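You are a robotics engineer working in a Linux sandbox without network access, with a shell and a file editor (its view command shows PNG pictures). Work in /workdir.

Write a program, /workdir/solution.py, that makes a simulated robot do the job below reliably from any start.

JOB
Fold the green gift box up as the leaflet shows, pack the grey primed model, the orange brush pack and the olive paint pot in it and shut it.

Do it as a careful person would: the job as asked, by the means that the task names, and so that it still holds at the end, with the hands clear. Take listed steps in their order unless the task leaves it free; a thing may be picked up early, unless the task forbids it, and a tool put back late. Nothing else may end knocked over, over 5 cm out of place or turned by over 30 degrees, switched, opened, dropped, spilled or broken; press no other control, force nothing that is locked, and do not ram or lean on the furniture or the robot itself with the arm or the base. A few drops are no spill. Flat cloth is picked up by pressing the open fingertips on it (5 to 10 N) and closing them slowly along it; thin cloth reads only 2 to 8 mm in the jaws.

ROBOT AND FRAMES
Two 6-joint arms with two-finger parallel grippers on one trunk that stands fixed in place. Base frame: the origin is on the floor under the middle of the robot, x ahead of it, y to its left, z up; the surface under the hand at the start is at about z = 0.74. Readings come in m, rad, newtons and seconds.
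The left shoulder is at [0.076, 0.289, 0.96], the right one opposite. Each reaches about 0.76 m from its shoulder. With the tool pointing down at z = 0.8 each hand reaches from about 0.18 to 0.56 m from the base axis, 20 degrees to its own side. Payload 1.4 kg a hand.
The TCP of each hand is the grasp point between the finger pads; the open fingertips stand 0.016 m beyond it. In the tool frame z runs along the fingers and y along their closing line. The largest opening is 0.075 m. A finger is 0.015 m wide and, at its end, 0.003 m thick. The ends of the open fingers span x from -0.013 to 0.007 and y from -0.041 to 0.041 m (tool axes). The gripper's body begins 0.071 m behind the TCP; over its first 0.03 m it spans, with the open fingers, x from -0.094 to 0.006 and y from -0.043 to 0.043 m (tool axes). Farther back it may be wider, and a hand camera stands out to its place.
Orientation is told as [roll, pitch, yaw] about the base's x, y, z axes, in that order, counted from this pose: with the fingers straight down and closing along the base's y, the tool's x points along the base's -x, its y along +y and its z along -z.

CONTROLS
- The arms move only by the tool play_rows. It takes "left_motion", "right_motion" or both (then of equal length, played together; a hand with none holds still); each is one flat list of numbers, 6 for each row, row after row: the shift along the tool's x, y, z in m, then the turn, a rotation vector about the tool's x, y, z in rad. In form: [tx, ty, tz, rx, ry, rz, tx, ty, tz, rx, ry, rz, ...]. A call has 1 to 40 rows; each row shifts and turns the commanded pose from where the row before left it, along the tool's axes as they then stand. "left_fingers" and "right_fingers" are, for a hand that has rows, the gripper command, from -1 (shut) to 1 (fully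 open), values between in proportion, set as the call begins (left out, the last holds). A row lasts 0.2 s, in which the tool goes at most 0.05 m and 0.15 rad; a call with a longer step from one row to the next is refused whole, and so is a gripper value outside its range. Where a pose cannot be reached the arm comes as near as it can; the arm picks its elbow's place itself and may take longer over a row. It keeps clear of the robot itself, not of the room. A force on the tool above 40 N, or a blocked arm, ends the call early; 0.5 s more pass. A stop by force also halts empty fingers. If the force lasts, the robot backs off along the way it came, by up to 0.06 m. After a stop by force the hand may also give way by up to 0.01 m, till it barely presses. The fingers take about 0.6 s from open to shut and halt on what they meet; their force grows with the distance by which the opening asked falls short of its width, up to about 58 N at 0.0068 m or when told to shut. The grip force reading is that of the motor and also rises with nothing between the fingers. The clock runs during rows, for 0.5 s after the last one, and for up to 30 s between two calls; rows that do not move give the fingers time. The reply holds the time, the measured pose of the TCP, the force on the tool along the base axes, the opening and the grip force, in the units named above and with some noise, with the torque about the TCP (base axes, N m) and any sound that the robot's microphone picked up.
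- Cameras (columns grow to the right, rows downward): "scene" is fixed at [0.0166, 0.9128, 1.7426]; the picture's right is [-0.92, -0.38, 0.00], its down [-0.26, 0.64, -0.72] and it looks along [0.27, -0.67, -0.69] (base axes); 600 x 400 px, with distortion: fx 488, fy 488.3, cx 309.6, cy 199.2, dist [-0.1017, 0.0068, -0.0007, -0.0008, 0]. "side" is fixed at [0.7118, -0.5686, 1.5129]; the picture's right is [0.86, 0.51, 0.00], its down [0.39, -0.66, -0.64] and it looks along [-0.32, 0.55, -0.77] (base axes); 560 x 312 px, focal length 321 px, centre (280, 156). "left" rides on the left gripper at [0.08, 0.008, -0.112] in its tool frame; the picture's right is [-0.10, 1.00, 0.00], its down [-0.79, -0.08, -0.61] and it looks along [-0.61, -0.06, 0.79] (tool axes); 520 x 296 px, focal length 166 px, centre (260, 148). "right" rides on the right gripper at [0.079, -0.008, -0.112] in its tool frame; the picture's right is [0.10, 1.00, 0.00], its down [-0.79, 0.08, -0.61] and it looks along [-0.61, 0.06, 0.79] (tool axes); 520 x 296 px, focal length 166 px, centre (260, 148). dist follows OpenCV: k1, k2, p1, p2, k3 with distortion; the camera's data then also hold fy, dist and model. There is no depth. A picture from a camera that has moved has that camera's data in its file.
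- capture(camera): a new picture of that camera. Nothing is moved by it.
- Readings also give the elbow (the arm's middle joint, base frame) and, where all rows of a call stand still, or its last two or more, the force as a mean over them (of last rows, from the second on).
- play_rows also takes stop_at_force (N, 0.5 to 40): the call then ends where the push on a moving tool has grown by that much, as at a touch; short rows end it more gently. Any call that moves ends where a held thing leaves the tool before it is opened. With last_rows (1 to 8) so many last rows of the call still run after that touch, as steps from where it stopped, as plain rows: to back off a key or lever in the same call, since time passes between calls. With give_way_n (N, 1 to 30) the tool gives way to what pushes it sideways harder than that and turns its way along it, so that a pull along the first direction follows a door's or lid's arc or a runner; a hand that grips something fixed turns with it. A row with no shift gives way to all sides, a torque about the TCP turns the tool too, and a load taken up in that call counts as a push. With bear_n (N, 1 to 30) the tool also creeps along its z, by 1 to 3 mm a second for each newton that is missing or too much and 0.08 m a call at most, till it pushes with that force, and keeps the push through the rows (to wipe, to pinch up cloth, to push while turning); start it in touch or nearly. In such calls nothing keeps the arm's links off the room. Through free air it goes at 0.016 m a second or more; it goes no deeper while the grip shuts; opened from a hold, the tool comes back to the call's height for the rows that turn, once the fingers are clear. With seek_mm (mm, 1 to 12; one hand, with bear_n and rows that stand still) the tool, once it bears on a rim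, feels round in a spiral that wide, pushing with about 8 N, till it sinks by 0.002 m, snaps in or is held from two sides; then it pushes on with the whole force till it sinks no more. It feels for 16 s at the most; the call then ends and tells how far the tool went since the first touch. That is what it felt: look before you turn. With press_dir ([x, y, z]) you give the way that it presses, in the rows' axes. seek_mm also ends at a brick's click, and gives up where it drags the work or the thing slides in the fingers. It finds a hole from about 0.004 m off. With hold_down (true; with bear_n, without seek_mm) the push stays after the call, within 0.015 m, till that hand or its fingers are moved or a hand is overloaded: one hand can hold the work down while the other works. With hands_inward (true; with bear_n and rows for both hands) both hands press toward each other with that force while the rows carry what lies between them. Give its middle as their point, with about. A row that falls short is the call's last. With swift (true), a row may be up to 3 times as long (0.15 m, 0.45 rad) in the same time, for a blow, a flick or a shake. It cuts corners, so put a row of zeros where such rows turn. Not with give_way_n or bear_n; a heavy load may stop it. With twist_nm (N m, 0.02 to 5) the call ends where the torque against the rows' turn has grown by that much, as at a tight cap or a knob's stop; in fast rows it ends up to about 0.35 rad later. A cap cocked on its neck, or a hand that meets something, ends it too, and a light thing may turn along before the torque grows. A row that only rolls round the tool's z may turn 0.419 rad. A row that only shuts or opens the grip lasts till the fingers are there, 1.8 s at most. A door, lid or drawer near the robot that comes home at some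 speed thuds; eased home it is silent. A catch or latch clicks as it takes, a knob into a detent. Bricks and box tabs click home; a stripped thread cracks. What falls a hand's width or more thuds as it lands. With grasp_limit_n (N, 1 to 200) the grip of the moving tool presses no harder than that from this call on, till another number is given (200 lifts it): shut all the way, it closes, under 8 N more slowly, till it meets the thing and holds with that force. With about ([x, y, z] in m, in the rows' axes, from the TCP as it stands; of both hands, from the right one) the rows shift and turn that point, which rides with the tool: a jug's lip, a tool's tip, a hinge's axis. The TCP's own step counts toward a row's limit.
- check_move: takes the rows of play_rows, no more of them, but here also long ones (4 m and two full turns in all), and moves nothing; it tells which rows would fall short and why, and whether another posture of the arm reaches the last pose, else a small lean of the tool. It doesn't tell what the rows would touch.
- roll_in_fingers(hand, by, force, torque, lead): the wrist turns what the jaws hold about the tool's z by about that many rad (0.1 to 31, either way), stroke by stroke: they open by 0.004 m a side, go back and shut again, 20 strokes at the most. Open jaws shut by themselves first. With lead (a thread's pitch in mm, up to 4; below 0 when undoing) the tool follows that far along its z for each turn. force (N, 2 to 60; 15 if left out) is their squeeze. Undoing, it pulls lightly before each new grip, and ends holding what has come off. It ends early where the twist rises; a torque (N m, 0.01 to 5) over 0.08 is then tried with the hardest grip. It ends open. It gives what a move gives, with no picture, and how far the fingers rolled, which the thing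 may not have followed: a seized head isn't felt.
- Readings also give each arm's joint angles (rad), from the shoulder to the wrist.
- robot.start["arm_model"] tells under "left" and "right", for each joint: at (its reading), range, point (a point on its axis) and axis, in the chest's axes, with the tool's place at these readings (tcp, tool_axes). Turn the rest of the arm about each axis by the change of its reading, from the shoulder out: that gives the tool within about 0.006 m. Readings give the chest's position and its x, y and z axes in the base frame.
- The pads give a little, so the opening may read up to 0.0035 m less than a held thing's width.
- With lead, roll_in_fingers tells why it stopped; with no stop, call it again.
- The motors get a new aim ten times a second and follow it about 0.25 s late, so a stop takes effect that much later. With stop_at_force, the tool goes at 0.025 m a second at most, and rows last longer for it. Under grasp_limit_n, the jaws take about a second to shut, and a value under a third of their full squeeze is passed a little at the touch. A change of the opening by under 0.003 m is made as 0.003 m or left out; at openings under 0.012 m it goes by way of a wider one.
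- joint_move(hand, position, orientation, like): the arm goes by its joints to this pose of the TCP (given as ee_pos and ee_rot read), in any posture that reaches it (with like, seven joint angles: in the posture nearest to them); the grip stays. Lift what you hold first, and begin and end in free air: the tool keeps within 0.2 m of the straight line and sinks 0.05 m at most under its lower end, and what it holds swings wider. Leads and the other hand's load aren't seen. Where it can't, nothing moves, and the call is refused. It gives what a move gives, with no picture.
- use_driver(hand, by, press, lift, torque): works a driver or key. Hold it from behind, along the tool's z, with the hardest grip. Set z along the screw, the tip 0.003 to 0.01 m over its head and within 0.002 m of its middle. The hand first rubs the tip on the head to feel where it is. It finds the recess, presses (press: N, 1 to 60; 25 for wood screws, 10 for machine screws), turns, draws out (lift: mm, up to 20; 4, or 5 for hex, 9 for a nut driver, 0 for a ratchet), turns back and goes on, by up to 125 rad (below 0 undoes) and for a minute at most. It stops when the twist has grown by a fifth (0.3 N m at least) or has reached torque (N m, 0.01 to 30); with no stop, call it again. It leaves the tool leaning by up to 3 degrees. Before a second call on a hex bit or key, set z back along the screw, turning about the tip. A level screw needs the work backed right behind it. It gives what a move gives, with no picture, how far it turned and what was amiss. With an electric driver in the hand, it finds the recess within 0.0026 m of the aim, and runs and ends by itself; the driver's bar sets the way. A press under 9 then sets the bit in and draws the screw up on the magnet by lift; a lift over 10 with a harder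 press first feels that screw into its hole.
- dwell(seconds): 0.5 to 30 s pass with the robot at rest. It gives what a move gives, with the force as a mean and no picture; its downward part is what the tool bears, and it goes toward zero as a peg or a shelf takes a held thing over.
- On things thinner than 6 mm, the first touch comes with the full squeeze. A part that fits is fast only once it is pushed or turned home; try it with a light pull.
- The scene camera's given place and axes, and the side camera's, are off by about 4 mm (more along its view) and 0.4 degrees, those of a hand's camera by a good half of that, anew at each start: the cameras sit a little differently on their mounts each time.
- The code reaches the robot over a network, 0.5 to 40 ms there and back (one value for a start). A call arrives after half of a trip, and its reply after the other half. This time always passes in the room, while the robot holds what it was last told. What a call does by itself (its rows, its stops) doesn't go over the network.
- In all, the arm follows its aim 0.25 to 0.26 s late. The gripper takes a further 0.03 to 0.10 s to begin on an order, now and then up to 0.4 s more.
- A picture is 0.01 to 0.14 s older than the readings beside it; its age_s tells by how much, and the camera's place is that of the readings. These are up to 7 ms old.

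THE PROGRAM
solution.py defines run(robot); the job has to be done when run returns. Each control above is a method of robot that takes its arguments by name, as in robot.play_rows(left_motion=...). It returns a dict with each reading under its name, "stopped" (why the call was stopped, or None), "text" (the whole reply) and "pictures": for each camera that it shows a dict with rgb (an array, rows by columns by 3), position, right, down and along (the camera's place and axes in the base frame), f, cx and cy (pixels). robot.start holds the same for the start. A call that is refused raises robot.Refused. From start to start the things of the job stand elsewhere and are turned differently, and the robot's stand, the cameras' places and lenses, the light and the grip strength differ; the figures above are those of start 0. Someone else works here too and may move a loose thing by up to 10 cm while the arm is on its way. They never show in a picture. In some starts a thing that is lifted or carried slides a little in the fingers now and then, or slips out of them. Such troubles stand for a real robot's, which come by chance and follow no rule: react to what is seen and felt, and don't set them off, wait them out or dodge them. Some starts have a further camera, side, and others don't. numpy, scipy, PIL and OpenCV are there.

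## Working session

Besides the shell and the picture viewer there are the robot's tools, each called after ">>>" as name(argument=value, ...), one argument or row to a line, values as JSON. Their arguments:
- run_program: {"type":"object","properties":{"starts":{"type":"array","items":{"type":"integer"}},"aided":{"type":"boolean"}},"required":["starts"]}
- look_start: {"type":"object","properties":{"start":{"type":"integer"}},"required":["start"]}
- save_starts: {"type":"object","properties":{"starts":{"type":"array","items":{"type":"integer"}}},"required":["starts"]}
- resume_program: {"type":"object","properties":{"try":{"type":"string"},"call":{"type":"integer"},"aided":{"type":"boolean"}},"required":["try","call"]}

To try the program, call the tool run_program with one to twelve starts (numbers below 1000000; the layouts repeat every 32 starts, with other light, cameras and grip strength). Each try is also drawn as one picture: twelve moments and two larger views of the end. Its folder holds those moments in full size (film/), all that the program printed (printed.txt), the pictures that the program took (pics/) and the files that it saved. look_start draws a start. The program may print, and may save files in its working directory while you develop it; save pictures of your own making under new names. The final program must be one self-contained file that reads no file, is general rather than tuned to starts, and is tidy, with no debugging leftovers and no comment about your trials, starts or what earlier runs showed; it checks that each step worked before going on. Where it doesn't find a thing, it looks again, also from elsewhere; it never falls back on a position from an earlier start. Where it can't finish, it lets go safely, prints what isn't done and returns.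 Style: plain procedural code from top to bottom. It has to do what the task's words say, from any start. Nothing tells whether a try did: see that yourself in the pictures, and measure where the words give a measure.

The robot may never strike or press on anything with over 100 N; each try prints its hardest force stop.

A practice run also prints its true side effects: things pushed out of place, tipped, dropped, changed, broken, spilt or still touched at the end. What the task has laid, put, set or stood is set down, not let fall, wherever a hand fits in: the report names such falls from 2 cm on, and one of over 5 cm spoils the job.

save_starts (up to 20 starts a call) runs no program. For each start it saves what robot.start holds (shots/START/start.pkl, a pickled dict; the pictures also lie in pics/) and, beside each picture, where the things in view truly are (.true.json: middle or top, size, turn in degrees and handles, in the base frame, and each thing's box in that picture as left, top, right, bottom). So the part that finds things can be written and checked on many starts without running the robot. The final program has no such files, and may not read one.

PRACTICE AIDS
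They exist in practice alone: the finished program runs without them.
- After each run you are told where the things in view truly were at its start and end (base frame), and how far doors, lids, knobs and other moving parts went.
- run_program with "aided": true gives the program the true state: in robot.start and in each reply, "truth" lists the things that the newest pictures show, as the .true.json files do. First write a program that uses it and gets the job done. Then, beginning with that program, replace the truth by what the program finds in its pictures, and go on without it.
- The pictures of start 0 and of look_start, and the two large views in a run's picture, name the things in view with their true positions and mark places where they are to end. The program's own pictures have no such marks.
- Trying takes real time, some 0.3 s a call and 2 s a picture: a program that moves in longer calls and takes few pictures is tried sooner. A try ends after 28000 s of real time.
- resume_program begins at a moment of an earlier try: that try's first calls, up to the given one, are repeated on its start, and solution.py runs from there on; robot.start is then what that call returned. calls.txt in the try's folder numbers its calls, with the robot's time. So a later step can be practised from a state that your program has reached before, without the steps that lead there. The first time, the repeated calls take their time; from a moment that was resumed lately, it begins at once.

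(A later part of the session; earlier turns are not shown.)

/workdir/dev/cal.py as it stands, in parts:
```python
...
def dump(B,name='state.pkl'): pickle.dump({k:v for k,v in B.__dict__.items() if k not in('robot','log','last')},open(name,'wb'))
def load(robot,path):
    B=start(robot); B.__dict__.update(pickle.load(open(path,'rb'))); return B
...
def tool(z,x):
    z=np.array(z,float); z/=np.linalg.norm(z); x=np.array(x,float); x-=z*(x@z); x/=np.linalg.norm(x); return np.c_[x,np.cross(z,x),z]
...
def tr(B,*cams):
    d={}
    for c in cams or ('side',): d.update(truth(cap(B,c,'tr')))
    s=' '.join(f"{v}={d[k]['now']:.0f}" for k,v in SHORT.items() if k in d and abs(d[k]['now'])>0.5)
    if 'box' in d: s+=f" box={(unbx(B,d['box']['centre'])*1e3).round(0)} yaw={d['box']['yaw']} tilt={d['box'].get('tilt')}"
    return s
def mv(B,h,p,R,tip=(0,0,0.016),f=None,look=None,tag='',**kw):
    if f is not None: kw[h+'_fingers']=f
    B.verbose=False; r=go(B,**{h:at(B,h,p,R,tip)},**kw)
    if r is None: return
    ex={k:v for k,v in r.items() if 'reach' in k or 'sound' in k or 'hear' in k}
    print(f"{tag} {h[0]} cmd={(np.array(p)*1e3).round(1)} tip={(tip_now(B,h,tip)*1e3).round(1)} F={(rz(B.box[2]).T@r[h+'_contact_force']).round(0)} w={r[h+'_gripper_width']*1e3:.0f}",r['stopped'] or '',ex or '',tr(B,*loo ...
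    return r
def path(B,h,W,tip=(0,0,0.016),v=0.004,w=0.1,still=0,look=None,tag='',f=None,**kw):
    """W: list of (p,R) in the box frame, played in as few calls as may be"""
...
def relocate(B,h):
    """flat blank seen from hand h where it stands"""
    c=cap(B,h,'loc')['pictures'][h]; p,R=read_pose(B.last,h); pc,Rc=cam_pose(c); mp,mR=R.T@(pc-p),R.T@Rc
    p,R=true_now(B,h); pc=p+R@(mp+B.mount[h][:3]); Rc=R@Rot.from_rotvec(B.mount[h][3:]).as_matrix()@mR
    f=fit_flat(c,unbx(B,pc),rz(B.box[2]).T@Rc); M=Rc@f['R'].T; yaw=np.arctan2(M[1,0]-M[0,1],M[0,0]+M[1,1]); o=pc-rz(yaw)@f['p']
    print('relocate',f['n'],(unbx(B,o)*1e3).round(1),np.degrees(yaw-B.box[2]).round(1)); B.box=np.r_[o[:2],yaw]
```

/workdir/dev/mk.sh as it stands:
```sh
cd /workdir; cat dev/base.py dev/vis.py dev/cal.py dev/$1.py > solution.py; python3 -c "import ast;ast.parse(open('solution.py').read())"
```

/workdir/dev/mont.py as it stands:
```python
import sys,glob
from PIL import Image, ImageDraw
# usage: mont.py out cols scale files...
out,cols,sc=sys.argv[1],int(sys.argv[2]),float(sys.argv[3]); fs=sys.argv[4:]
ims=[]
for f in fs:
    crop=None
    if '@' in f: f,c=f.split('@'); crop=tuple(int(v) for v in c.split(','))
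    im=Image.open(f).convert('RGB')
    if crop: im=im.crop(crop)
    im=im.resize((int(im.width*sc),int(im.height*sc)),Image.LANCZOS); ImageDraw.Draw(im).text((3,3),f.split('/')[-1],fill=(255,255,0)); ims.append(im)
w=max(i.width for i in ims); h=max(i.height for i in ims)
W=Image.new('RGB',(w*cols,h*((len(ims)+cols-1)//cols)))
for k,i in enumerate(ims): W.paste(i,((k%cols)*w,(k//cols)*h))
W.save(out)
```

```bash
cd /workdir; ls; ls dev runs; cat dev/base.py
```

```text
dev
pics
runs
shots
solution.py
start0
tmp
dev:
base.py
cal.py
e1.py
e2.py
e3.py
e4.py
e5.py
kin.py
mk.sh
mont.py
vis.py

runs:
003_start0
004_start13
004_start22
005_start22
006_start22
007_start22
008_start22
009_start22
010_start22
import time, pickle, os
import numpy as np
import cv2
from scipy.spatial.transform import Rotation as Rot
np.set_printoptions(precision=4, suppress=True, linewidth=200)
R0 = np.diag([-1.0, 1.0, -1.0])
SIDE={'left':1.0,'right':-1.0}
def rx(a): c,s=np.cos(a),np.sin(a); return np.array([[1,0,0],[0,c,-s],[0,s,c]])
def ry(a): c,s=np.cos(a),np.sin(a); return np.array([[c,0,s],[0,1,0],[-s,0,c]])
def rz(a): c,s=np.cos(a),np.sin(a); return np.array([[c,-s,0],[s,c,0],[0,0,1]])
RT=np.array([[0,0,1.],[0,1,0],[-1,0,0]])
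LO=np.array([-2.5,-1.536,0.035-np.pi/2,-1.536,-1.536,-2.059]); HI=np.array([2.5,2.059,3.054-np.pi/2,1.536,1.536,2.059])
def canon(h,q):
    s=SIDE[h]; return np.array([-s*q[0],q[1],q[3]-np.pi/2,q[4],s*(q[5]-np.pi/2),-s*q[6]])
def chain(h,t):
    p1=np.array([0.06,0.3*SIDE[h],0.96]); R1=rz(t[0]); p2=p1+R1@[0.02,0,0]; R2=R1@ry(t[1]); p3=p2+R2@[0,0,0.264]
    R3=R2@ry(t[2]); p4=p3+R3@[0.245,0,0.06]; R4=R3@ry(t[3]); p5=p4+R4@[0.074,0,0]; R6=R4@rz(t[4])@rx(t[5])
    p=p5+R6@[0.1663,0,-0.044]
    return p,R6@RT,np.array([p1,p2,p3,p4,p5,p5]),np.array([[0,0,1],R1[:,1],R1[:,1],R1[:,1],R4[:,2],R6[:,0]])
def fk(h,t): return chain(h,t)[:2]
def ik(h,p,R):
    R6=R@RT.T; w=np.asarray(p)-R6@[0.1663,0,-0.044]-[0.06,0.3*SIDE[h],0.96]
    t1=np.arctan2(w[1],w[0]); M=rz(-t1)@R6
    t5=np.arcsin(np.clip(M[1,0],-1,1)); a=np.arctan2(-M[2,0],M[0,0]); N=(ry(a)@rz(t5)).T@M; t6=np.arctan2(N[2,1],N[1,1])
    x=np.hypot(w[0],w[1])-0.02-0.074*np.cos(a); z=w[2]+0.074*np.sin(a); d=np.hypot(x,z); L=np.hypot(0.245,0.06)
    c=(d*d-0.264**2-L*L)/(2*0.264*L); e=np.arccos(np.clip(c,-1,1))
    t2=np.arctan2(x,z)-np.arctan2(L*np.sin(e),0.264+L*np.cos(e)); t3=e-np.arctan2(0.245,0.06)
    t=np.array([t1,t2,t3,a-t2-t3,t5,t6])
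    return t,min(np.min(t-LO),np.min(HI-t),(0.264+L-d)*10)
def rpy(r,p,y): return rz(y)@ry(p)@rx(r)@R0
def read_pose(r,h): return np.array(r[h+'_ee_pos']), rpy(*r[h+'_ee_rot'])
class Bot: pass
def start(robot):
    B=Bot(); B.robot=robot; B.last=robot.start; B.cmd={h:read_pose(robot.start,h) for h in ('left','right')}; B.log=[]; B.verbose=True
    return B
def rows_to(p0,Ra,p1,Rb,n):
    rows=[]; rv=Rot.from_matrix(Ra.T@Rb).as_rotvec()/n; R=Ra; dR=Rot.from_rotvec(rv).as_matrix()
    for i in range(n):
        rows+=list(R.T@(p1-p0)/n)+list(rv); R=R@dR
    return [float(v) for v in rows]
def go(B,left=None,right=None,v=0.04,w=0.13,still=0,tag='',**kw):
    T={h:t for h,t in (('left',left),('right',right)) if t is not None}
    n=1
    for h,(p,R) in T.items():
        if ik(h,p,R)[1]<0.02: print('UNREACHABLE',tag,h,p,ik(h,p,R)); return None
        n=max(n,int(np.ceil(np.linalg.norm(np.array(p)-B.cmd[h][0])/v)),int(np.ceil(Rot.from_matrix(B.cmd[h][1].T@R).magnitude()/w)))
    for h,(p,R) in T.items():
        kw[h+'_motion']=rows_to(*B.cmd[h],np.array(p,float),R,n)+[0.0]*6*still
        B.cmd[h]=(np.array(p,float),R)
    t=time.time(); r=B.robot.play_rows(**kw); B.last=r
    s=f'[{tag}] t={r["time"]} stop={r["stopped"]}'
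    for h in T:
        p,R=read_pose(r,h)
        s+=f' {h} dp={((p-B.cmd[h][0])*1000).round(1)} dr={np.degrees(Rot.from_matrix(R@B.cmd[h][1].T).as_rotvec()).round(1)} F={r[h+"_contact_force"]} w={r[h+"_gripper_width"]}'
    if B.verbose: print(s)
    B.log.append((tag,r,dict(B.cmd)))
    return r
def cap(B,c,tag=''):
    r=B.robot.capture(camera=c); B.log.append((tag,r,dict(B.cmd))); return r
def save(B): pickle.dump(B.log,open('log.pkl','wb'))
```

```bash
cd /workdir; cat dev/vis.py; cat dev/cal.py; cat dev/e5.py
```

```text
TOP=0.0028
HALF=np.array([(0,-178),(33,-178),(34,-181),(66,-181),(67,-178),(85,-178),(88,-132),(88,-126),(91,-126),(91,-74),(94,-74),(94,-132),(127,-132),(138,-112),(138,-74),(139.5,-74),(139.5,74),(138,74),(138,111),(127,131),(94,131),(94,76),(90,76),(90,126),(87,126),(87,133),(97,137),(108,148),(118,163),(126,177),(126,247),(87,261),(87,269),(82,269),(70,309),(0,309)])*1e-3
def outline_samples(step=0.005):
    P=[];N=[];I=[]
    for i,(a,b) in enumerate(zip(HALF[:-1],HALF[1:])):
        L=np.linalg.norm(b-a)
        if L<0.008 or (0.089<a[0]<0.095 and abs(a[0]-b[0])<1e-4): continue
        d=(b-a)/L
        for s in np.linspace(0.003,L-0.003,max(1,int(L/step))):
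            for m in (1,-1): P.append((a+d*s)*[m,1]); N.append([m*d[1],-d[0]]); I.append(i)
    return np.array(P),np.array(N),np.array(I)
def cam_pose(c): 
    R=np.array([c['right'],c['down'],c['along']],float).T; U,_,V=np.linalg.svd(R)
    return np.array(c['position'],float),U@V
def project(c,Pc):
    z=np.maximum(Pc[...,2],1e-3); x=Pc[...,0]/z; y=Pc[...,1]/z
    if 'dist' in c:
        k1,k2,p1,p2,k3=c['dist']; r=np.minimum(x*x+y*y,1.5); g=1+k1*r+k2*r*r+k3*r**3
        x,y=x*g+2*p1*x*y+p2*(r+2*x*x), y*g+p1*(r+2*y*y)+2*p2*x*y
    return np.stack([c['f']*x+c['cx']-0.5,c.get('fy',c['f'])*y+c['cy']-0.5],-1)
def sample(im,uv): return cv2.remap(im,uv[...,0].astype(np.float32),uv[...,1].astype(np.float32),cv2.INTER_LINEAR,borderMode=cv2.BORDER_CONSTANT,borderValue=0)
def layers(c):
    im=c['rgb'].astype(np.float32); sm=cv2.GaussianBlur(im,(0,0),0.8)
    green=(sm[...,1]-np.maximum(sm[...,0],sm[...,2]))/(sm[...,1]+15)
    return green,np.ascontiguousarray(0.5*(im[...,0]+im[...,2]))
def find_edges(c,lay,A,Bq,reach):
    green,lum=lay; a=project(c,A); t=project(c,Bq[0])-a; t/=np.linalg.norm(t,axis=1,keepdims=True)+1e-9
    n=np.c_[t[:,1],-t[:,0]]; n*=np.sign(np.sum(n*(project(c,Bq[1])-a),1))[:,None]
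    s=np.arange(-reach-4,reach+4.1,0.5); uv=a[:,None]+n[:,None]*s[None,:,None]
    G=sample(green,uv); Lm=sample(lum,uv); k=np.arange(8,len(s)-8)
    grad=(Lm[:,k+2]-Lm[:,k-2])/(Lm[:,k+5]+20)
    ok=(np.maximum(G[:,k-5],G[:,k-8])>0.13)&(G[:,k+6]<0.09)&(Lm[:,k+5]>1.35*Lm[:,k-5])
    sc=grad*ok*(1-0.3*np.abs(s[k])/reach); j=sc.argmax(1); r=np.arange(len(a)); good=(sc[r,j]>0.15)&(A[:,2]>0.03)
    j=k[j]; lo=np.min([Lm[r,j-d] for d in (2,3,4,5)],0); hi=Lm[r,j+5]
    w=np.clip((np.stack([Lm[r,j+d] for d in range(-3,4)],1)-lo[:,None])/(hi-lo+1e-6)[:,None],0,1)
    off=s[j]+0.5*(3.5-w.sum(1))
    return a+n*off[:,None],n,good
def fit_flat(c,p,R,reaches=(30,20,12,7,4,3,2,2)):
    """p,R: camera in the box frame"""
    P,N,I=outline_samples(); lay=layers(c)
    for reach in reaches:
        z=np.where(np.sum((p[:2]-P)*N,1)>0,0.0,TOP); X=np.c_[P,z]
        f=lambda X,p=p,R=R:(X-p)@R
        q,n,good=find_edges(c,lay,f(X),(f(X+np.c_[-N[:,1],N[:,0],0*z]*1e-3),f(X+np.c_[N,0*z]*1e-3)),reach)
        if good.sum()<12: return None
        for it in range(4):
            res=lambda d:np.sum((project(c,(X[good]-p-d[:3])@(Rot.from_rotvec(d[3:]).as_matrix()@R))-q[good])*n[good],1)
            r=res(np.zeros(6)); J=np.stack([(res(np.eye(6)[i]*1e-5)-r)/1e-5 for i in range(6)],1)
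            w=1/(1+(r/max(0.4,reach/4))**2)**2; H=J.T@(J*w[:,None])+np.diag([1e3]*3+[30]*3)*reach
            d=-np.linalg.solve(H,J.T@(w*r)); p=p+d[:3]; R=Rot.from_rotvec(d[3:]).as_matrix()@R
    return dict(p=p,R=R,n=int((np.abs(r)<1).sum()),rms=float(np.sqrt(np.sum(w*r*r)/w.sum())),H=H,r=r,I=I[good],q=q[good],X=X[good],nn=n[good])
from scipy.optimize import least_squares
TABLE=0.74
FLEX=np.array([0,0.0008,0.0012,0.010,0.008,0])
def grav(h,t):
    p,R,P,A=chain(h,t)
    C=np.array([(P[1]+P[2])/2,(P[2]+P[3])/2,(P[3]+P[4])/2,P[4]+R[:,2]*0.02,P[4]+R[:,2]*0.085]); m=np.array([1.47,0.98,0.47,0.4,0.5])*9.81
    g=np.zeros(6)
    for j in range(1,6):
        d=m[j-1:]@(C[j-1:]-P[j]); g[j]=d[0]*A[j][1]-d[1]*A[j][0]
    return g
def to_true(B,h,p,R):
    t=ik(h,p,R)[0]; return fk(h,t+B.off[h]+FLEX*grav(h,t))
def to_read(B,h,p,R):
    t=ik(h,p,R)[0]-B.off[h]; return fk(h,t-FLEX*grav(h,t))
def true_now(B,h): return to_true(B,h,*read_pose(B.last,h))
def truth(r):
    d={t['name'].replace('green gift box','').strip() or 'box':t for t in r.get('truth',[])}; return d
def solve_cal(B,obs,box):
    def res(x):
        o=[]; Rb=rz(x[2]); pb=np.array([x[0],x[1],TABLE])
        for a in obs:
            k=3 if a['h']=='left' else 15
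            p,R=fk(a['h'],a['t']+x[k:k+6]); pc=p+R@(a['m'][0]+x[k+6:k+9]); Rc=R@Rot.from_rotvec(x[k+9:k+12]).as_matrix()@a['m'][1]
            o.append(a['W']@np.r_[Rb.T@(pc-pb)-a['p'],Rot.from_matrix(Rb.T@Rc@a['R'].T).as_rotvec()])
        pr=np.array([0.035]*6+[0.002]*3+[0.004]*3)
        return np.r_[np.ravel(o),x[3:15]/pr,x[15:]/pr]
    r=least_squares(res,np.r_[box,np.zeros(24)],loss='soft_l1',x_scale=0.01); x=r.x
    B.off={'left':x[3:9],'right':x[15:21]}; B.mount={'left':x[9:15],'right':x[21:27]}; B.box=x[:3]
    print('cal',x[:3],np.degrees(x[2]).round(1),'L',np.degrees(x[3:9]).round(1),(x[9:12]*1e3).round(1),'R',np.degrees(x[15:21]).round(1),(x[21:24]*1e3).round(1),'cost',round(r.cost,1))
def observe_flat(B,h,box):
    c=cap(B,h,'cal')['pictures'][h]; p,R=read_pose(B.last,h); pc,Rc=cam_pose(c); Rb=rz(box[2]); pb=np.array([box[0],box[1],TABLE])
    f=fit_flat(c,Rb.T@(pc-pb),Rb.T@Rc)
    if f is None or f['n']<50: return None
    t=ik(h,p,R)[0]; C=np.linalg.inv(f['H'])*0.5**2+np.diag([0.0008**2]*3+[0.003**2]*3)
    return dict(h=h,t=t+FLEX*grav(h,t),m=(R.T@(pc-p),R.T@Rc),p=f['p'],R=f['R'],W=np.linalg.cholesky(np.linalg.inv(C)).T)
def quick_cal(B):
    b=truth(B.robot.start)['box']; box=np.r_[b['centre'][:2],np.radians(b['yaw'])]; obs=[]; B.verbose=False
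    for h,o in (('left','right'),('right','left')):
        s=SIDE[h]; go(B,**{o:([0.25,-0.36*s,0.96],rpy(0,0,0))})
        for d,a in (((-.04,.06,.15),(-.3,-.2,0)),((0,0,.08),(-.5,-.3,-1.2)),((.05,.02,.1),(-.4,-.5,0.3)),((-.08,0.02,.08),(-.2,0,0.6)),((-.03,0.08,.07),(-.6,0,-0.6))):
            if go(B,**{h:(np.array([box[0]+d[0],box[1]+d[1]*s-0.03*(s<0),TABLE+d[2]]),rpy(a[0]*s,a[1],a[2]*s))},still=2) is None: continue
            a=observe_flat(B,h,box)
            if a: obs.append(a)
        go(B,**{h:([0.28,0.28*s,0.92],rpy(0,0,0))})
    solve_cal(B,obs,box); B.verbose=True
def dump(B,name='state.pkl'): pickle.dump({k:v for k,v in B.__dict__.items() if k not in('robot','log','last')},open(name,'wb'))
def load(robot,path):
    B=start(robot); B.__dict__.update(pickle.load(open(path,'rb'))); return B
def bx(B,p): return rz(B.box[2])@np.array(p,float)+[B.box[0],B.box[1],TABLE]
def unbx(B,p): return rz(B.box[2]).T@(np.array(p,float)-[B.box[0],B.box[1],TABLE])
def tool(z,x):
    z=np.array(z,float); z/=np.linalg.norm(z); x=np.array(x,float); x-=z*(x@z); x/=np.linalg.norm(x); return np.c_[x,np.cross(z,x),z]
def at(B,h,p,R,tip=(0,0,0.016)):
    """pose (read frame) that puts the tool point tip at box point p; R in the box frame"""
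    Rw=rz(B.box[2])@R; return to_read(B,h,bx(B,p)-Rw@np.array(tip),Rw)
def tip_now(B,h,tip=(0,0,0.016)):
    p,R=true_now(B,h); return unbx(B,p+R@np.array(tip))
SHORT={'left side':'LS','right side':'RS','left front ear':'LF','right front ear':'RF','left back ear':'LB','right back ear':'RB','front wall':'FW','wall top':'WT','inner wall':'IW','back wall':'BW','lid':'LID','left lid wing':'LW','right lid wing':'RW','lid flap':'FL'}
def tr(B,*cams):
    d={}
    for c in cams or ('side',): d.update(truth(cap(B,c,'tr')))
    s=' '.join(f"{v}={d[k]['now']:.0f}" for k,v in SHORT.items() if k in d and abs(d[k]['now'])>0.5)
    if 'box' in d: s+=f" box={(unbx(B,d['box']['centre'])*1e3).round(0)} yaw={d['box']['yaw']} tilt={d['box'].get('tilt')}"
    return s
def mv(B,h,p,R,tip=(0,0,0.016),f=None,look=None,tag='',**kw):
    if f is not None: kw[h+'_fingers']=f
    B.verbose=False; r=go(B,**{h:at(B,h,p,R,tip)},**kw)
    if r is None: return
    ex={k:v for k,v in r.items() if 'reach' in k or 'sound' in k or 'hear' in k}
    print(f"{tag} {h[0]} cmd={(np.array(p)*1e3).round(1)} tip={(tip_now(B,h,tip)*1e3).round(1)} F={(rz(B.box[2]).T@r[h+'_contact_force']).round(0)} w={r[h+'_gripper_width']*1e3:.0f}",r['stopped'] or '',ex or '',tr(B,*look) if look else '')
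    return r
def path(B,h,W,tip=(0,0,0.016),v=0.004,w=0.1,still=0,look=None,tag='',f=None,**kw):
    """W: list of (p,R) in the box frame, played in as few calls as may be"""
    rows=[]; cur=B.cmd[h]
    for p,R in W:
        nxt=at(B,h,p,R,tip)
        if ik(h,*nxt)[1]<0.01: print('UNREACHABLE',tag,p,ik(h,*nxt)[0]); break
        n=max(1,int(np.ceil(np.linalg.norm(nxt[0]-cur[0])/v)),int(np.ceil(Rot.from_matrix(cur[1].T@nxt[1]).magnitude()/w)))
        rows+=rows_to(*cur,*nxt,n); cur=nxt
    rows+=[0.0]*6*still; B.cmd[h]=cur
    if f is not None: kw[h+'_fingers']=f
    for i in range(0,len(rows),240): r=B.robot.play_rows(**{h+'_motion':rows[i:i+240]},**kw); B.last=r
    ex={k:v for k,v in r.items() if 'reach' in k or 'sound' in k or 'hear' in k}
    print(f"{tag} {h[0]} cmd={(np.array(p)*1e3).round()} tip={(tip_now(B,h,tip)*1e3).round(1)} F={(rz(B.box[2]).T@r[h+'_contact_force']).round(0)} w={r[h+'_gripper_width']*1e3:.0f}",r['stopped'] or '',ex or '',tr(B,*look) if look else '')
    return r
def relocate(B,h):
    """flat blank seen from hand h where it stands"""
    c=cap(B,h,'loc')['pictures'][h]; p,R=read_pose(B.last,h); pc,Rc=cam_pose(c); mp,mR=R.T@(pc-p),R.T@Rc
    p,R=true_now(B,h); pc=p+R@(mp+B.mount[h][:3]); Rc=R@Rot.from_rotvec(B.mount[h][3:]).as_matrix()@mR
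    f=fit_flat(c,unbx(B,pc),rz(B.box[2]).T@Rc); M=Rc@f['R'].T; yaw=np.arctan2(M[1,0]-M[0,1],M[0,0]+M[1,1]); o=pc-rz(yaw)@f['p']
    print('relocate',f['n'],(unbx(B,o)*1e3).round(1),np.degrees(yaw-B.box[2]).round(1)); B.box=np.r_[o[:2],yaw]
def run(robot):
    B=load(robot,'/workdir/runs/005_start22/state.pkl')
    Rd=tool((0,0,-1),(-1,0,0))
    mv(B,'left',(0,0.03,0.04),Rd); mv(B,'left',(0,0.03,-0.012),Rd,v=0.01)
    path(B,'left',[((0.035,0.0,-0.012),Rd)],v=0.005); path(B,'left',[((0.03,0.0,0.003),Rd),((0.0,0.03,0.09),Rd)],v=0.02,still=2,look=('side',))
    relocate(B,'left'); mv(B,'left',(-0.12,0.08,0.09),Rd); dump(B,'s1.pkl')
    Rr=tool((0.0,0.4,-1),(-1,-0.3,0))
    mv(B,'right',(0.055,-0.03,0.04),Rr,f=-1)
    mv(B,'right',(0.055,-0.03,-0.035),Rr,v=0.01)
    a=np.radians(15); Rl=tool((np.sin(a),0,-np.cos(a)),(0,1,0)); T=(-0.002,0.0375*np.sign(-Rl[0,1]),0.016)
    L=('left','right')
    mv(B,'left',(-0.147,0.04,0.08),Rl,T)
    mv(B,'left',(-0.147,0.04,-0.004),Rl,T,still=1,v=0.01)
    mv(B,'left',(-0.122,0.04,-0.003),Rl,T,v=0.004)
    def arc(deg,r): d=np.radians(deg); return (-0.0914-r*np.cos(d),0.04,r*np.sin(d))
    for p in ((-0.122,0.04,0.006),(-0.122,0.04,0.014),(-0.12,0.04,0.022),(-0.112,0.04,0.03),(-0.1,0.04,0.035),(-0.092,0.04,0.035)): path(B,'left',[(p,Rl)],T,v=0.002,look=L)
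    path(B,'left',[((-0.145,0.04,0.02),Rl)],T,v=0.01,look=L)
    robot.dwell(seconds=5); print(tr(B,*L))
    for d in (110,130,150):
        path(B,'left',[(arc(30,0.05),Rl),(arc(60,0.04),Rl),(arc(90,0.035),Rl),(arc(d,0.035),Rl)],T,v=0.006,look=L)
        path(B,'left',[(arc(90,0.035),Rl),((-0.145,0.04,0.02),Rl)],T,v=0.01,look=L)
        robot.dwell(seconds=5); print(tr(B,*L))
    robot.dwell(seconds=30); print(tr(B,*L))
    dump(B)
```

View /workdir/start0/pics/000_side.png

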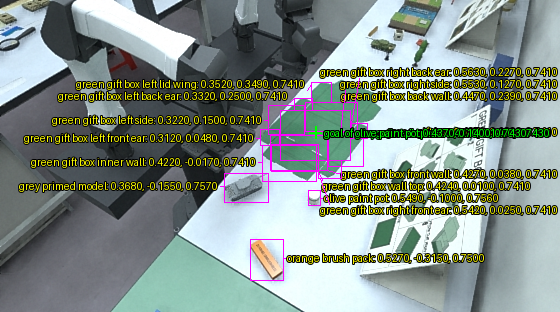

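```bash
cd /workdir; cat runs/010_start22/calls.txt | cut -c1-150 | sed -n 20,45p; ls tmp pics | head -50; python3 -c "
import json
for t in json.load(open('shots/22/pics/000_side.true.json')) if isinstance(json.load(open('shots/22/pics/000_side.true.json')),list) else json.load(open('shots/22/pics/000_side.true.json')).values(): print(str(t)[:1500])
"
```

```text
20 28.8 s play_rows
21 28.9 s capture
22 31.8 s play_rows
23 31.8 s capture
24 33.8 s play_rows
25 36.1 s play_rows
26 37.8 s play_rows
27 40.3 s play_rows
28 42.4 s play_rows
29 42.4 s capture
30 42.4 s capture
31 43.6 s play_rows
32 46.3 s play_rows
33 48.4 s play_rows
34 51.5 s play_rows
35 54.0 s play_rows
36 55.9 s play_rows
37 57.4 s play_rows
38 57.5 s capture
39 57.5 s capture
40 59.0 s play_rows
41 59.0 s capture
42 59.0 s capture
43 60.5 s play_rows
44 60.5 s capture
45 60.5 s capture
pics:

tmp:
a.png
cal.pkl
cal.py
cal2.py
cal3.py
geo.py
k.py
ortho.py
ortho2.png
ortho_raw.png
s0_left.png
s0_right.png
s0_scene.png
s0_side.png
scenes0.png
scenes1.png
0.0
[{'name': 'green gift box', 'centre': [0.38, 0.076, 0.741], 'size': [0.183, 0.153, 0.003], 'yaw': 2.0, 'tilt': 0, 'foot_top_z': [0.74, 0.743], 'box': [251, 138, 328, 201]}, {'name': 'grey primed model', 'centre': [0.477, -0.145, 0.757], 'size': [0.05, 0.134, 0.033], 'yaw': -62.0, 'tilt': 0, 'foot_top_z': [0.74, 0.773], 'box': [206, 122, 234, 157]}, {'name': 'green gift box inside', 'top': [0.38, 0.078, 0.743], 'size': [0.156, 0.116], 'yaw': 2.0}, {'name': 'orange brush pack', 'centre': [0.321, -0.212, 0.75], 'size': [0.1, 0.03, 0.02], 'yaw': 0.0, 'tilt': 0, 'foot_top_z': [0.74, 0.76], 'box': [235, 96, 263, 117]}, {'name': 'olive paint pot', 'centre': [0.309, -0.15, 0.756], 'size': [0.032, 0.032, 0.033], 'yaw': -64.0, 'tilt': 0, 'foot_top_z': [0.74, 0.773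], 'box': [258, 107, 267, 120]}, {'name': 'green gift box left side', 'centre': [0.264, 0.073, 0.741], 'moves': 'turns', 'axis': [-0.03, 1.0, 0.0], 'pivot': [0.288, 0.073, 0.741], 'now': 0.0, 'shut_open': [90.0, 0.0], 'box': [295, 131, 338, 165]}, {'name': 'green gift box left back ear', 'centre': [0.261, 0.173, 0.741], 'handles': [[0.27, 0.195, 0.741]], 'moves': 'turns', 'axis': [1.0, 0.03, 0.0], 'pivot': [0.261, 0.146, 0.741], 'now': 0.0, 'shut_open': [90.0, 0.0], 'box': [329, 158, 349, 176]}, {'name': 'green gift box back wall', 'centre': [0.377, 0.177, 0.741], 'moves': 'turns', 'axis': [1.0, 0.03, 0.0], 'pivot': [0.377, 0.152, 0.741], 'now': -0.0, 'shut_open': [90.0, 0.0], 'box': [285, 166, 340, 213]}, {'name': 'green gift
```

```bash
cd /workdir; python3 - <<'E'
import json,glob,numpy as np
seen={}
for s in range(32):
  for f in glob.glob(f'shots/{s}/pics/*.true.json'):
    d=json.load(open(f)); L=[v for v in d.values() if isinstance(v,list)][0] if isinstance(d,dict) else d
    b=[t for t in L if t['name']=='green gift box']
    if not b: continue
    b=b[0]; a=np.radians(b['yaw']); R=np.array([[np.cos(a),-np.sin(a)],[np.sin(a),np.cos(a)]])
    for t in L:
        if 'handles' in t:
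            for h in t['handles']: seen.setdefault(t['name'],[]).append(np.r_[R.T@(np.array(h[:2])-b['centre'][:2]),h[2]-0.74]*1e3)
        seen.setdefault('keys',set()).update(t.keys())
for k,v in seen.items(): print(k, v if k=='keys' else (np.mean(v,0).round(1),len(v)))
E
cat runs/010_start22/printed.txt | tail -30 | cut -c1-200
```

```text
keys {'centre', 'handles', 'shut_open', 'now', 'size', 'tilt', 'top', 'name', 'moves', 'axis', 'box', 'pivot', 'foot_top_z', 'yaw'}
green gift box left front ear (array([-106. , -125.4,    1. ]), 120)
green gift box inner wall (array([ 1.000e-01, -1.728e+02,  1.000e+00]), 116)
green gift box left back ear (array([-106.2,  121.5,    1. ]), 128)
green gift box right front ear (array([ 111.8, -125. ,    1. ]), 60)
green gift box left lid wing (array([-120. ,  211.6,    1. ]), 108)
green gift box right back ear (array([111.6, 121.9,   1. ]), 80)
green gift box right lid wing (array([120.2, 211.8,   1. ]), 12)
green gift box lid flap (array([  0.9, 301.7,   1. ]), 28)
 l cmd=[ 0. 30. 40.] tip=[-1.4 31.8 40.3] F=[-4.  2.  1.] w=75   
 l cmd=[  0.  30. -12.] tip=[ 0.9 29.5  1.5] F=[0. 1. 7.] w=75   
 l cmd=[ 35.   0. -12.] tip=[22.9  6.7  2. ] F=[-4.  4.  5.] w=75   
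 l cmd=[ 0. 30. 90.] tip=[-1.5 26.9 86.8] F=[1. 0. 0.] w=75    box=[13. -3.  2.] yaw=2.0 tilt=0
relocate 150 [ 16.7 -13.4  -0. ] 0.7
 l cmd=[-120.   80.   90.] tip=[-118.6   79.5   85.4] F=[ 4. -2. -0.] w=75   
 r cmd=[ 55. -30.  40.] tip=[ 56.6 -31.4  44.1] F=[-8. -5. -0.] w=0   
 r cmd=[ 55. -30. -35.] tip=[ 57.  -27.5  -1. ] F=[-2. -3. 10.] w=0   
 l cmd=[-147.   40.   80.] tip=[-146.8   38.6   78.8] F=[ 3. -2. -1.] w=75   
 l cmd=[-147.   40.   -4.] tip=[-147.9   39.1    0.8] F=[-2.  1.  7.] w=75   
 l cmd=[-122.   40.   -3.] tip=[-144.4   38.9    0.2] F=[-6. -0.  6.] w=75   
 l cmd=[-122.   40.    6.] tip=[-135.1   42.9    2. ] F=[-2. -0. -2.] w=75    box=[ 0. 15.  1.] yaw=1.0 tilt=0
 l cmd=[-122.   40.   14.] tip=[-125.2   39.2   12. ] F=[ 1. -1. -0.] w=75    box=[ 1. 16.  1.] yaw=1.0 tilt=0
 l cmd=[-120.   40.   22.] tip=[-122.9   39.9   20.4] F=[-0. -1. -0.] w=75    box=[ 1. 16.  1.] yaw=1.0 tilt=0
 l cmd=[-112.   40.   30.] tip=[-115.4   39.7   26.9] F=[-0.  0. -1.] w=75    box=[ 1. 16.  1.] yaw=1.0 tilt=0
 l cmd=[-100.   40.   35.] tip=[-101.6   38.9   34.5] F=[-1. -1.  1.] w=75    box=[ 1. 16.  1.] yaw=1.0 tilt=0
 l cmd=[-92.  40.  35.] tip=[-93.1  38.8  34.7] F=[-1. -0. -0.] w=75    box=[ 1. 16.  1.] yaw=1.0 tilt=0
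 l cmd=[-145.   40.   20.] tip=[-144.8   41.5   19.6] F=[ 1. -1. -0.] w=75    box=[ 1. 16.  1.] yaw=1.0 tilt=0
 box=[ 1. 16.  1.] yaw=1.0 tilt=0
 l cmd=[-79.  40.  33.] tip=[-80.3  39.9  33.5] F=[-2.  1. -1.] w=75    box=[ 1. 16.  1.] yaw=1.0 tilt=0
 l cmd=[-145.   40.   20.] tip=[-144.3   40.1   18.8] F=[ 1. -1. -1.] w=75    box=[ 1. 16.  1.] yaw=1.0 tilt=0
 box=[ 1. 16.  1.] yaw=1.0 tilt=0
 l cmd=[-69.  40.  27.] tip=[-71.3  38.3  26.7] F=[-1.  1.  2.] w=75    box=[ 1. 16.  1.] yaw=1.0 tilt=0
 l cmd=[-145.   40.   20.] tip=[-146.1   40.8   20.2] F=[ 3. -4. -2.] w=75    box=[ 1. 16.  1.] yaw=1.0 tilt=0
 box=[ 1. 16.  1.] yaw=1.0 tilt=0
 l cmd=[-61.  40.  17.] tip=[-62.6  39.   19.3] F=[-3.  2.  2.] w=75    box=[ 1. 16.  1.] yaw=1.0 tilt=0
 l cmd=[-145.   40.   20.] tip=[-145.    41.    18.8] F=[ 1. -0. -0.] w=75    box=[ 1. 16.  1.] yaw=1.0 tilt=0
 box=[ 1. 16.  1.] yaw=1.0 tilt=0
 box=[ 1. 17.  1.] yaw=1.0 tilt=0
```

```bash
cd /workdir; cat > dev/e6.py <<'E'
def run(robot):
    B=load(robot,'/workdir/runs/005_start22/state.pkl')
    Rd=tool((0,0,-1),(-1,0,0))
    mv(B,'left',(0.02,0.03,0.04),Rd); mv(B,'left',(0.02,0.03,-0.012),Rd,v=0.01)
    path(B,'left',[((-0.025,0.03,-0.012),Rd)],v=0.005); path(B,'left',[((-0.02,0.03,0.003),Rd),((0.0,0.03,0.09),Rd)],v=0.02,still=2,look=('side',))
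    relocate(B,'left'); mv(B,'left',(-0.12,0.08,0.09),Rd)
    Rr=tool((0.0,0.4,-1),(-1,-0.3,0))
    mv(B,'right',(0.055,-0.03,0.04),Rr,f=-1)
    mv(B,'right',(0.055,-0.03,-0.035),Rr,v=0.01)
    a=np.radians(35); Rl=tool((np.sin(a),0,-np.cos(a)),(0,1,0)); T=(-0.002,0,0.016)
    L=('left','right')
    mv(B,'left',(-0.16,0.03,0.06),Rl,T,f=-1)
    mv(B,'left',(-0.155,0.03,-0.02),Rl,T,still=1,v=0.01); dump(B,'s1.pkl')
    for p in ((-0.14,0.03,-0.02),(-0.135,0.03,-0.01),(-0.133,0.03,0),(-0.13,0.03,0.01),(-0.125,0.03,0.02),(-0.112,0.03,0.03),(-0.1,0.03,0.035),(-0.092,0.03,0.035)): path(B,'left',[(p,Rl)],T,v=0.003,look=L)
    def arc(deg,r): d=np.radians(deg); return (-0.0914-r*np.cos(d),0.03,r*np.sin(d))
    path(B,'left',[((-0.15,0.03,0.01),Rl)],T,v=0.01,look=L)
    robot.dwell(seconds=5); print(tr(B,*L))
    for d in (110,130,150):
        path(B,'left',[(arc(30,0.045),Rl),(arc(60,0.04),Rl),(arc(90,0.035),Rl),(arc(d,0.035),Rl)],T,v=0.006,look=L)
        path(B,'left',[(arc(90,0.035),Rl),((-0.15,0.03,0.01),Rl)],T,v=0.01,look=L)
        robot.dwell(seconds=5); print(tr(B,*L))
    robot.dwell(seconds=30); print(tr(B,*L))
    dump(B)
E
sh dev/mk.sh e6
```

```text
(no output)
```

>>> resume_program(
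  try="005_start22",
  call=24,
  aided=true,
)

```text
start 22: the program ran to its end; ended at 137 s after 71 calls; force stops 0; side effects: gift is still touched; picture: runs/011_start22/film.png
truly, at the start (base frame, m): green gift box middle [0.38, 0.076, 0.741], turned 2.0 degrees; grey primed model middle [0.477, -0.145, 0.757], turned -62.0 degrees; green gift box inside top [0.38, 0.078, 0.743], turned 2.0 degrees; orange brush pack middle [0.321, -0.212, 0.75], turned 0.0 degrees; olive paint pot middle [0.309, -0.15, 0.756], turned -64.0 degrees; green gift box left side middle [0.264, 0.073, 0.741], turned to 0.0 degrees (shut 90.0, open 0.0); green gift box left back ear middle [0.261, 0.173, 0.741], turned to 0.0 degrees (shut 90.0, open 0.0); green gift box back wall middle [0.377, 0.177, 0.741], turned to -0.0 degrees (shut 90.0, open 0.0); green gift box inner wall middle [0.384, -0.081, 0.741], turned to -0.0 degrees (shut 90.0, open 0.0); green gift box wall top middle [0.383, -0.053, 0.741], turned to -0.0 degrees (shut 90.0, open 0.0); green gift box left front ear middle [0.267, -0.03, 0.741], turned to -0.0 degrees (shut 90.0, open 0.0); green gift box front wall middle [0.383, -0.025, 0.741], turned to -0.0 degrees (shut 90.0, open 0.0); green gift box left lid wing middle [0.268, 0.273, 0.741], turned to 0.0 degrees (shut 90.0, open 0.0); green gift box lid middle [0.374, 0.273, 0.741], turned to 0.0 degrees (shut 90.0, open 0.0); green gift box right side middle [0.496, 0.079, 0.741], turned to 0.0 degrees (shut 90.0, open 0.0); green gift box right back ear middle [0.493, 0.18, 0.741], turned to 0.0 degrees (shut 90.0, open 0.0)
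truly, at the end (base frame, m): green gift box middle [0.368, 0.077, 0.741], turned 2.0 degrees; grey primed model middle [0.477, -0.145, 0.757], turned -62.0 degrees; green gift box inside top [0.367, 0.078, 0.743], turned 2.0 degrees; orange brush pack middle [0.321, -0.212, 0.75], turned 0.0 degrees; olive paint pot middle [0.309, -0.15, 0.756], turned -64.0 degrees; green gift box right side middle [0.484, 0.081, 0.742], turned to 0.0 degrees (shut 90.0, open 0.0); green gift box left side middle [0.251, 0.073, 0.742], turned to 0.0 degrees (shut 90.0, open 0.0); green gift box left back ear middle [0.248, 0.174, 0.742], turned to 0.0 degrees (shut 90.0, open 0.0); green gift box right front ear middle [0.487, -0.022, 0.742], turned to 0.0 degrees (shut 90.0, open 0.0); green gift box front wall middle [0.371, -0.025, 0.741], turned to 0.0 degrees (shut 90.0, open 0.0); green gift box wall top middle [0.372, -0.052, 0.742], turned to -0.0 degrees (shut 90.0, open 0.0); green gift box inner wall middle [0.373, -0.08, 0.742], turned to -0.0 degrees (shut 90.0, open 0.0); green gift box right back ear middle [0.48, 0.181, 0.742], turned to 0.0 degrees (shut 90.0, open 0.0); green gift box back wall middle [0.364, 0.178, 0.741], turned to 0.0 degrees (shut 90.0, open 0.0); green gift box left front ear middle [0.255, -0.03, 0.742], turned to -0.0 degrees (shut 90.0, open 0.0); green gift box left lid wing middle [0.255, 0.273, 0.742], turned to 0.0 degrees (shut 90.0, open 0.0)
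truly, parts that move: green gift box left side turns from 90 (shut) to 0 (open) degrees: 0 at the start, 0 to 0 on the way, 0 at the end; green gift box left back ear turns from 90 (shut) to 0 (open) degrees: 0 at the start, 0 to 0 on the way, 0 at the end; green gift box back wall turns from 90 (shut) to 0 (open) degrees: -0 at the start, -0 to -0 on the way, 0 at the end; green gift box inner wall turns from 90 (shut) to 0 (open) degrees: -0 at the start, -0 to -0 on the way, -0 at the end; green gift box wall top turns from 90 (shut) to 0 (open) degrees: -0 at the start, -0 to -0 on the way, -0 at the end; green gift box left front ear turns from 90 (shut) to 0 (open) degrees: -0 at the start, -0 to -0 on the way, -0 at the end; green gift box front wall turns from 90 (shut) to 0 (open) degrees: -0 at the start, -0 to -0 on the way, 0 at the end; green gift box left lid wing turns from 90 (shut) to 0 (open) degrees: 0 at the start, 0 to 0 on the way, 0 at the end
  40.] tip=[ 55.4 -30.4  44.1] F=[-6. -4.  0.] w=0   
 r cmd=[ 55. -30. -35.] tip=[ 57.3 -28.   -0.9] F=[-5. -6. 11.] w=0   
 l cmd=[-160.   30.   60.] tip=[-139.6   52.9   73.1] F=[1. 1. 0.] w=0  {'left hand out of reach, approached as far as the arm can': "row 8 (row 8: the arm would meet the robot's body; short by 0.005 m and 0.122 rad)"} 
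 l cmd=[-155.   30.  -20.] tip=[-146.4   39.9   12.6] F=[1. 1. 4.] w=0  {'left hand out of reach, approached as far as the arm can': "row 8 (row 8: the arm would meet the robot's body; short by 0.008 m and 0.0 rad)"} 
 l cmd=[-140.   30.  -20.] tip=[-145.5   40.6   12.7] F=[ 1. -1.  3.] w=0  {'left hand out of reach, approached as far as the arm can': "row 4 (row 4: the arm would meet the robot's body; short by 0.004 m and 0.0 rad)"}  box=[-4. 11.  1.] yaw=2.0 tilt=0
 l cmd=[-135.   30.  -10.] tip=[-139.7   45.4   16.7] F=[ 1. -1. -0.] w=0    box=[-4. 11.  1.] yaw=2.0 tilt=0
 l cmd=[-133.   30.    0.] tip=[-137.    50.    24.8] F=[ 1. -1. -1.] w=0    box=[-4. 11.  1.] yaw=2.0 tilt=0
 l cmd=[-130.   30.   10.] tip=[-132.7   54.4   35.1] F=[ 1. -4. -1.] w=0    box=[-4. 11.  1.] yaw=2.0 tilt=0
 l cmd=[-125.   30.   20.] tip=[-128.3   61.1   43.4] F=[-1. -2. -0.] w=0    box=[-4. 11.  1.] yaw=2.0 tilt=0
 l cmd=[-112.   30.   30.] tip=[-116.5   71.4   50.8] F=[ 0. -2.  0.] w=0    box=[-4. 11.  1.] yaw=2.0 tilt=0
 l cmd=[-100.   30.   35.] tip=[-105.7   80.8   51.4] F=[-1. -1.  1.] w=0    box=[-4. 12.  1.] yaw=2.0 tilt=0
 l cmd=[-92.  30.  35.] tip=[-98.8  85.5  50.8] F=[ 0. -1.  0.] w=0    box=[-4. 12.  1.] yaw=2.0 tilt=0
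 l cmd=[-150.   30.   10.] tip=[-147.7   43.3   41.9] F=[ 1.  2. -1.] w=0    box=[-4. 12.  1.] yaw=2.0 tilt=0
 box=[-4. 12.  1.] yaw=2.0 tilt=0
 l cmd=[-79.  30.  33.] tip=[-90.3  93.7  47.1] F=[-1. -1.  1.] w=0    box=[-4. 12.  1.] yaw=2.0 tilt=0
 l cmd=[-150.   30.   10.] tip=[-147.5   43.6   41.5] F=[-1.  2.  0.] w=0    box=[-4. 12.  1.] yaw=2.0 tilt=0
 box=[-4. 12.  1.] yaw=2.0 tilt=0
 l cmd=[-69.  30.  27.] tip=[-83.1  97.6  38. ] F=[-0.  0.  2.] w=0    box=[-4. 12.  1.] yaw=2.0 tilt=0
 l cmd=[-150.   30.   10.] tip=[-147.3   44.4   40.3] F=[-1.  2.  1.] w=0    box=[-4. 12.  1.] yaw=2.0 tilt=0
 box=[-4. 12.  1.] yaw=2.0 tilt=0
 l cmd=[-61.  30.  17.] tip=[-78.5  99.8  27.4] F=[0. 1. 1.] w=0    box=[-4. 12.  1.] yaw=2.0 tilt=0
 l cmd=[-150.   30.   10.] tip=[-148.2   42.6   40.2] F=[-1.  3.  0.] w=0    box=[-4. 12.  1.] yaw=2.0 tilt=0
 box=[-4. 12.  1.] yaw=2.0 tilt=0
 box=[-3. 13.  1.] yaw=2.0 tilt=0
```

```bash
cd /workdir; ls runs/011_start22/film runs/011_start22/pics | head -40; python3 dev/mont.py tmp/a.png 2 1.4 runs/011_start22/film/$(ls runs/011_start22/film | sed -n 7p) runs/011_start22/film/$(ls runs/011_start22/film | tail -1) shots/22/pics/000_scene.png shots/22/pics/000_side.png
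```

```text
runs/011_start22/film:
00_32s.png
01_38s.png
02_50s.png
03_56s.png
04_62s.png
05_71s.png
06_82s.png
07_89s.png
08_94s.png
09_101s.png
10_137s.png
11_137s.png

runs/011_start22/pics:
037_side.json
037_side.png
038_left.json
038_left.png
047_left.json
047_left.png
048_right.json
048_right.png
050_left.json
050_left.png
051_right.json
051_right.png
054_left.json
054_left.png
055_right.json
055_right.png
057_left.json
057_left.png
058_right.json
058_right.png
060_left.json
060_left.png
061_right.json
061_right.png
063_left.json
```

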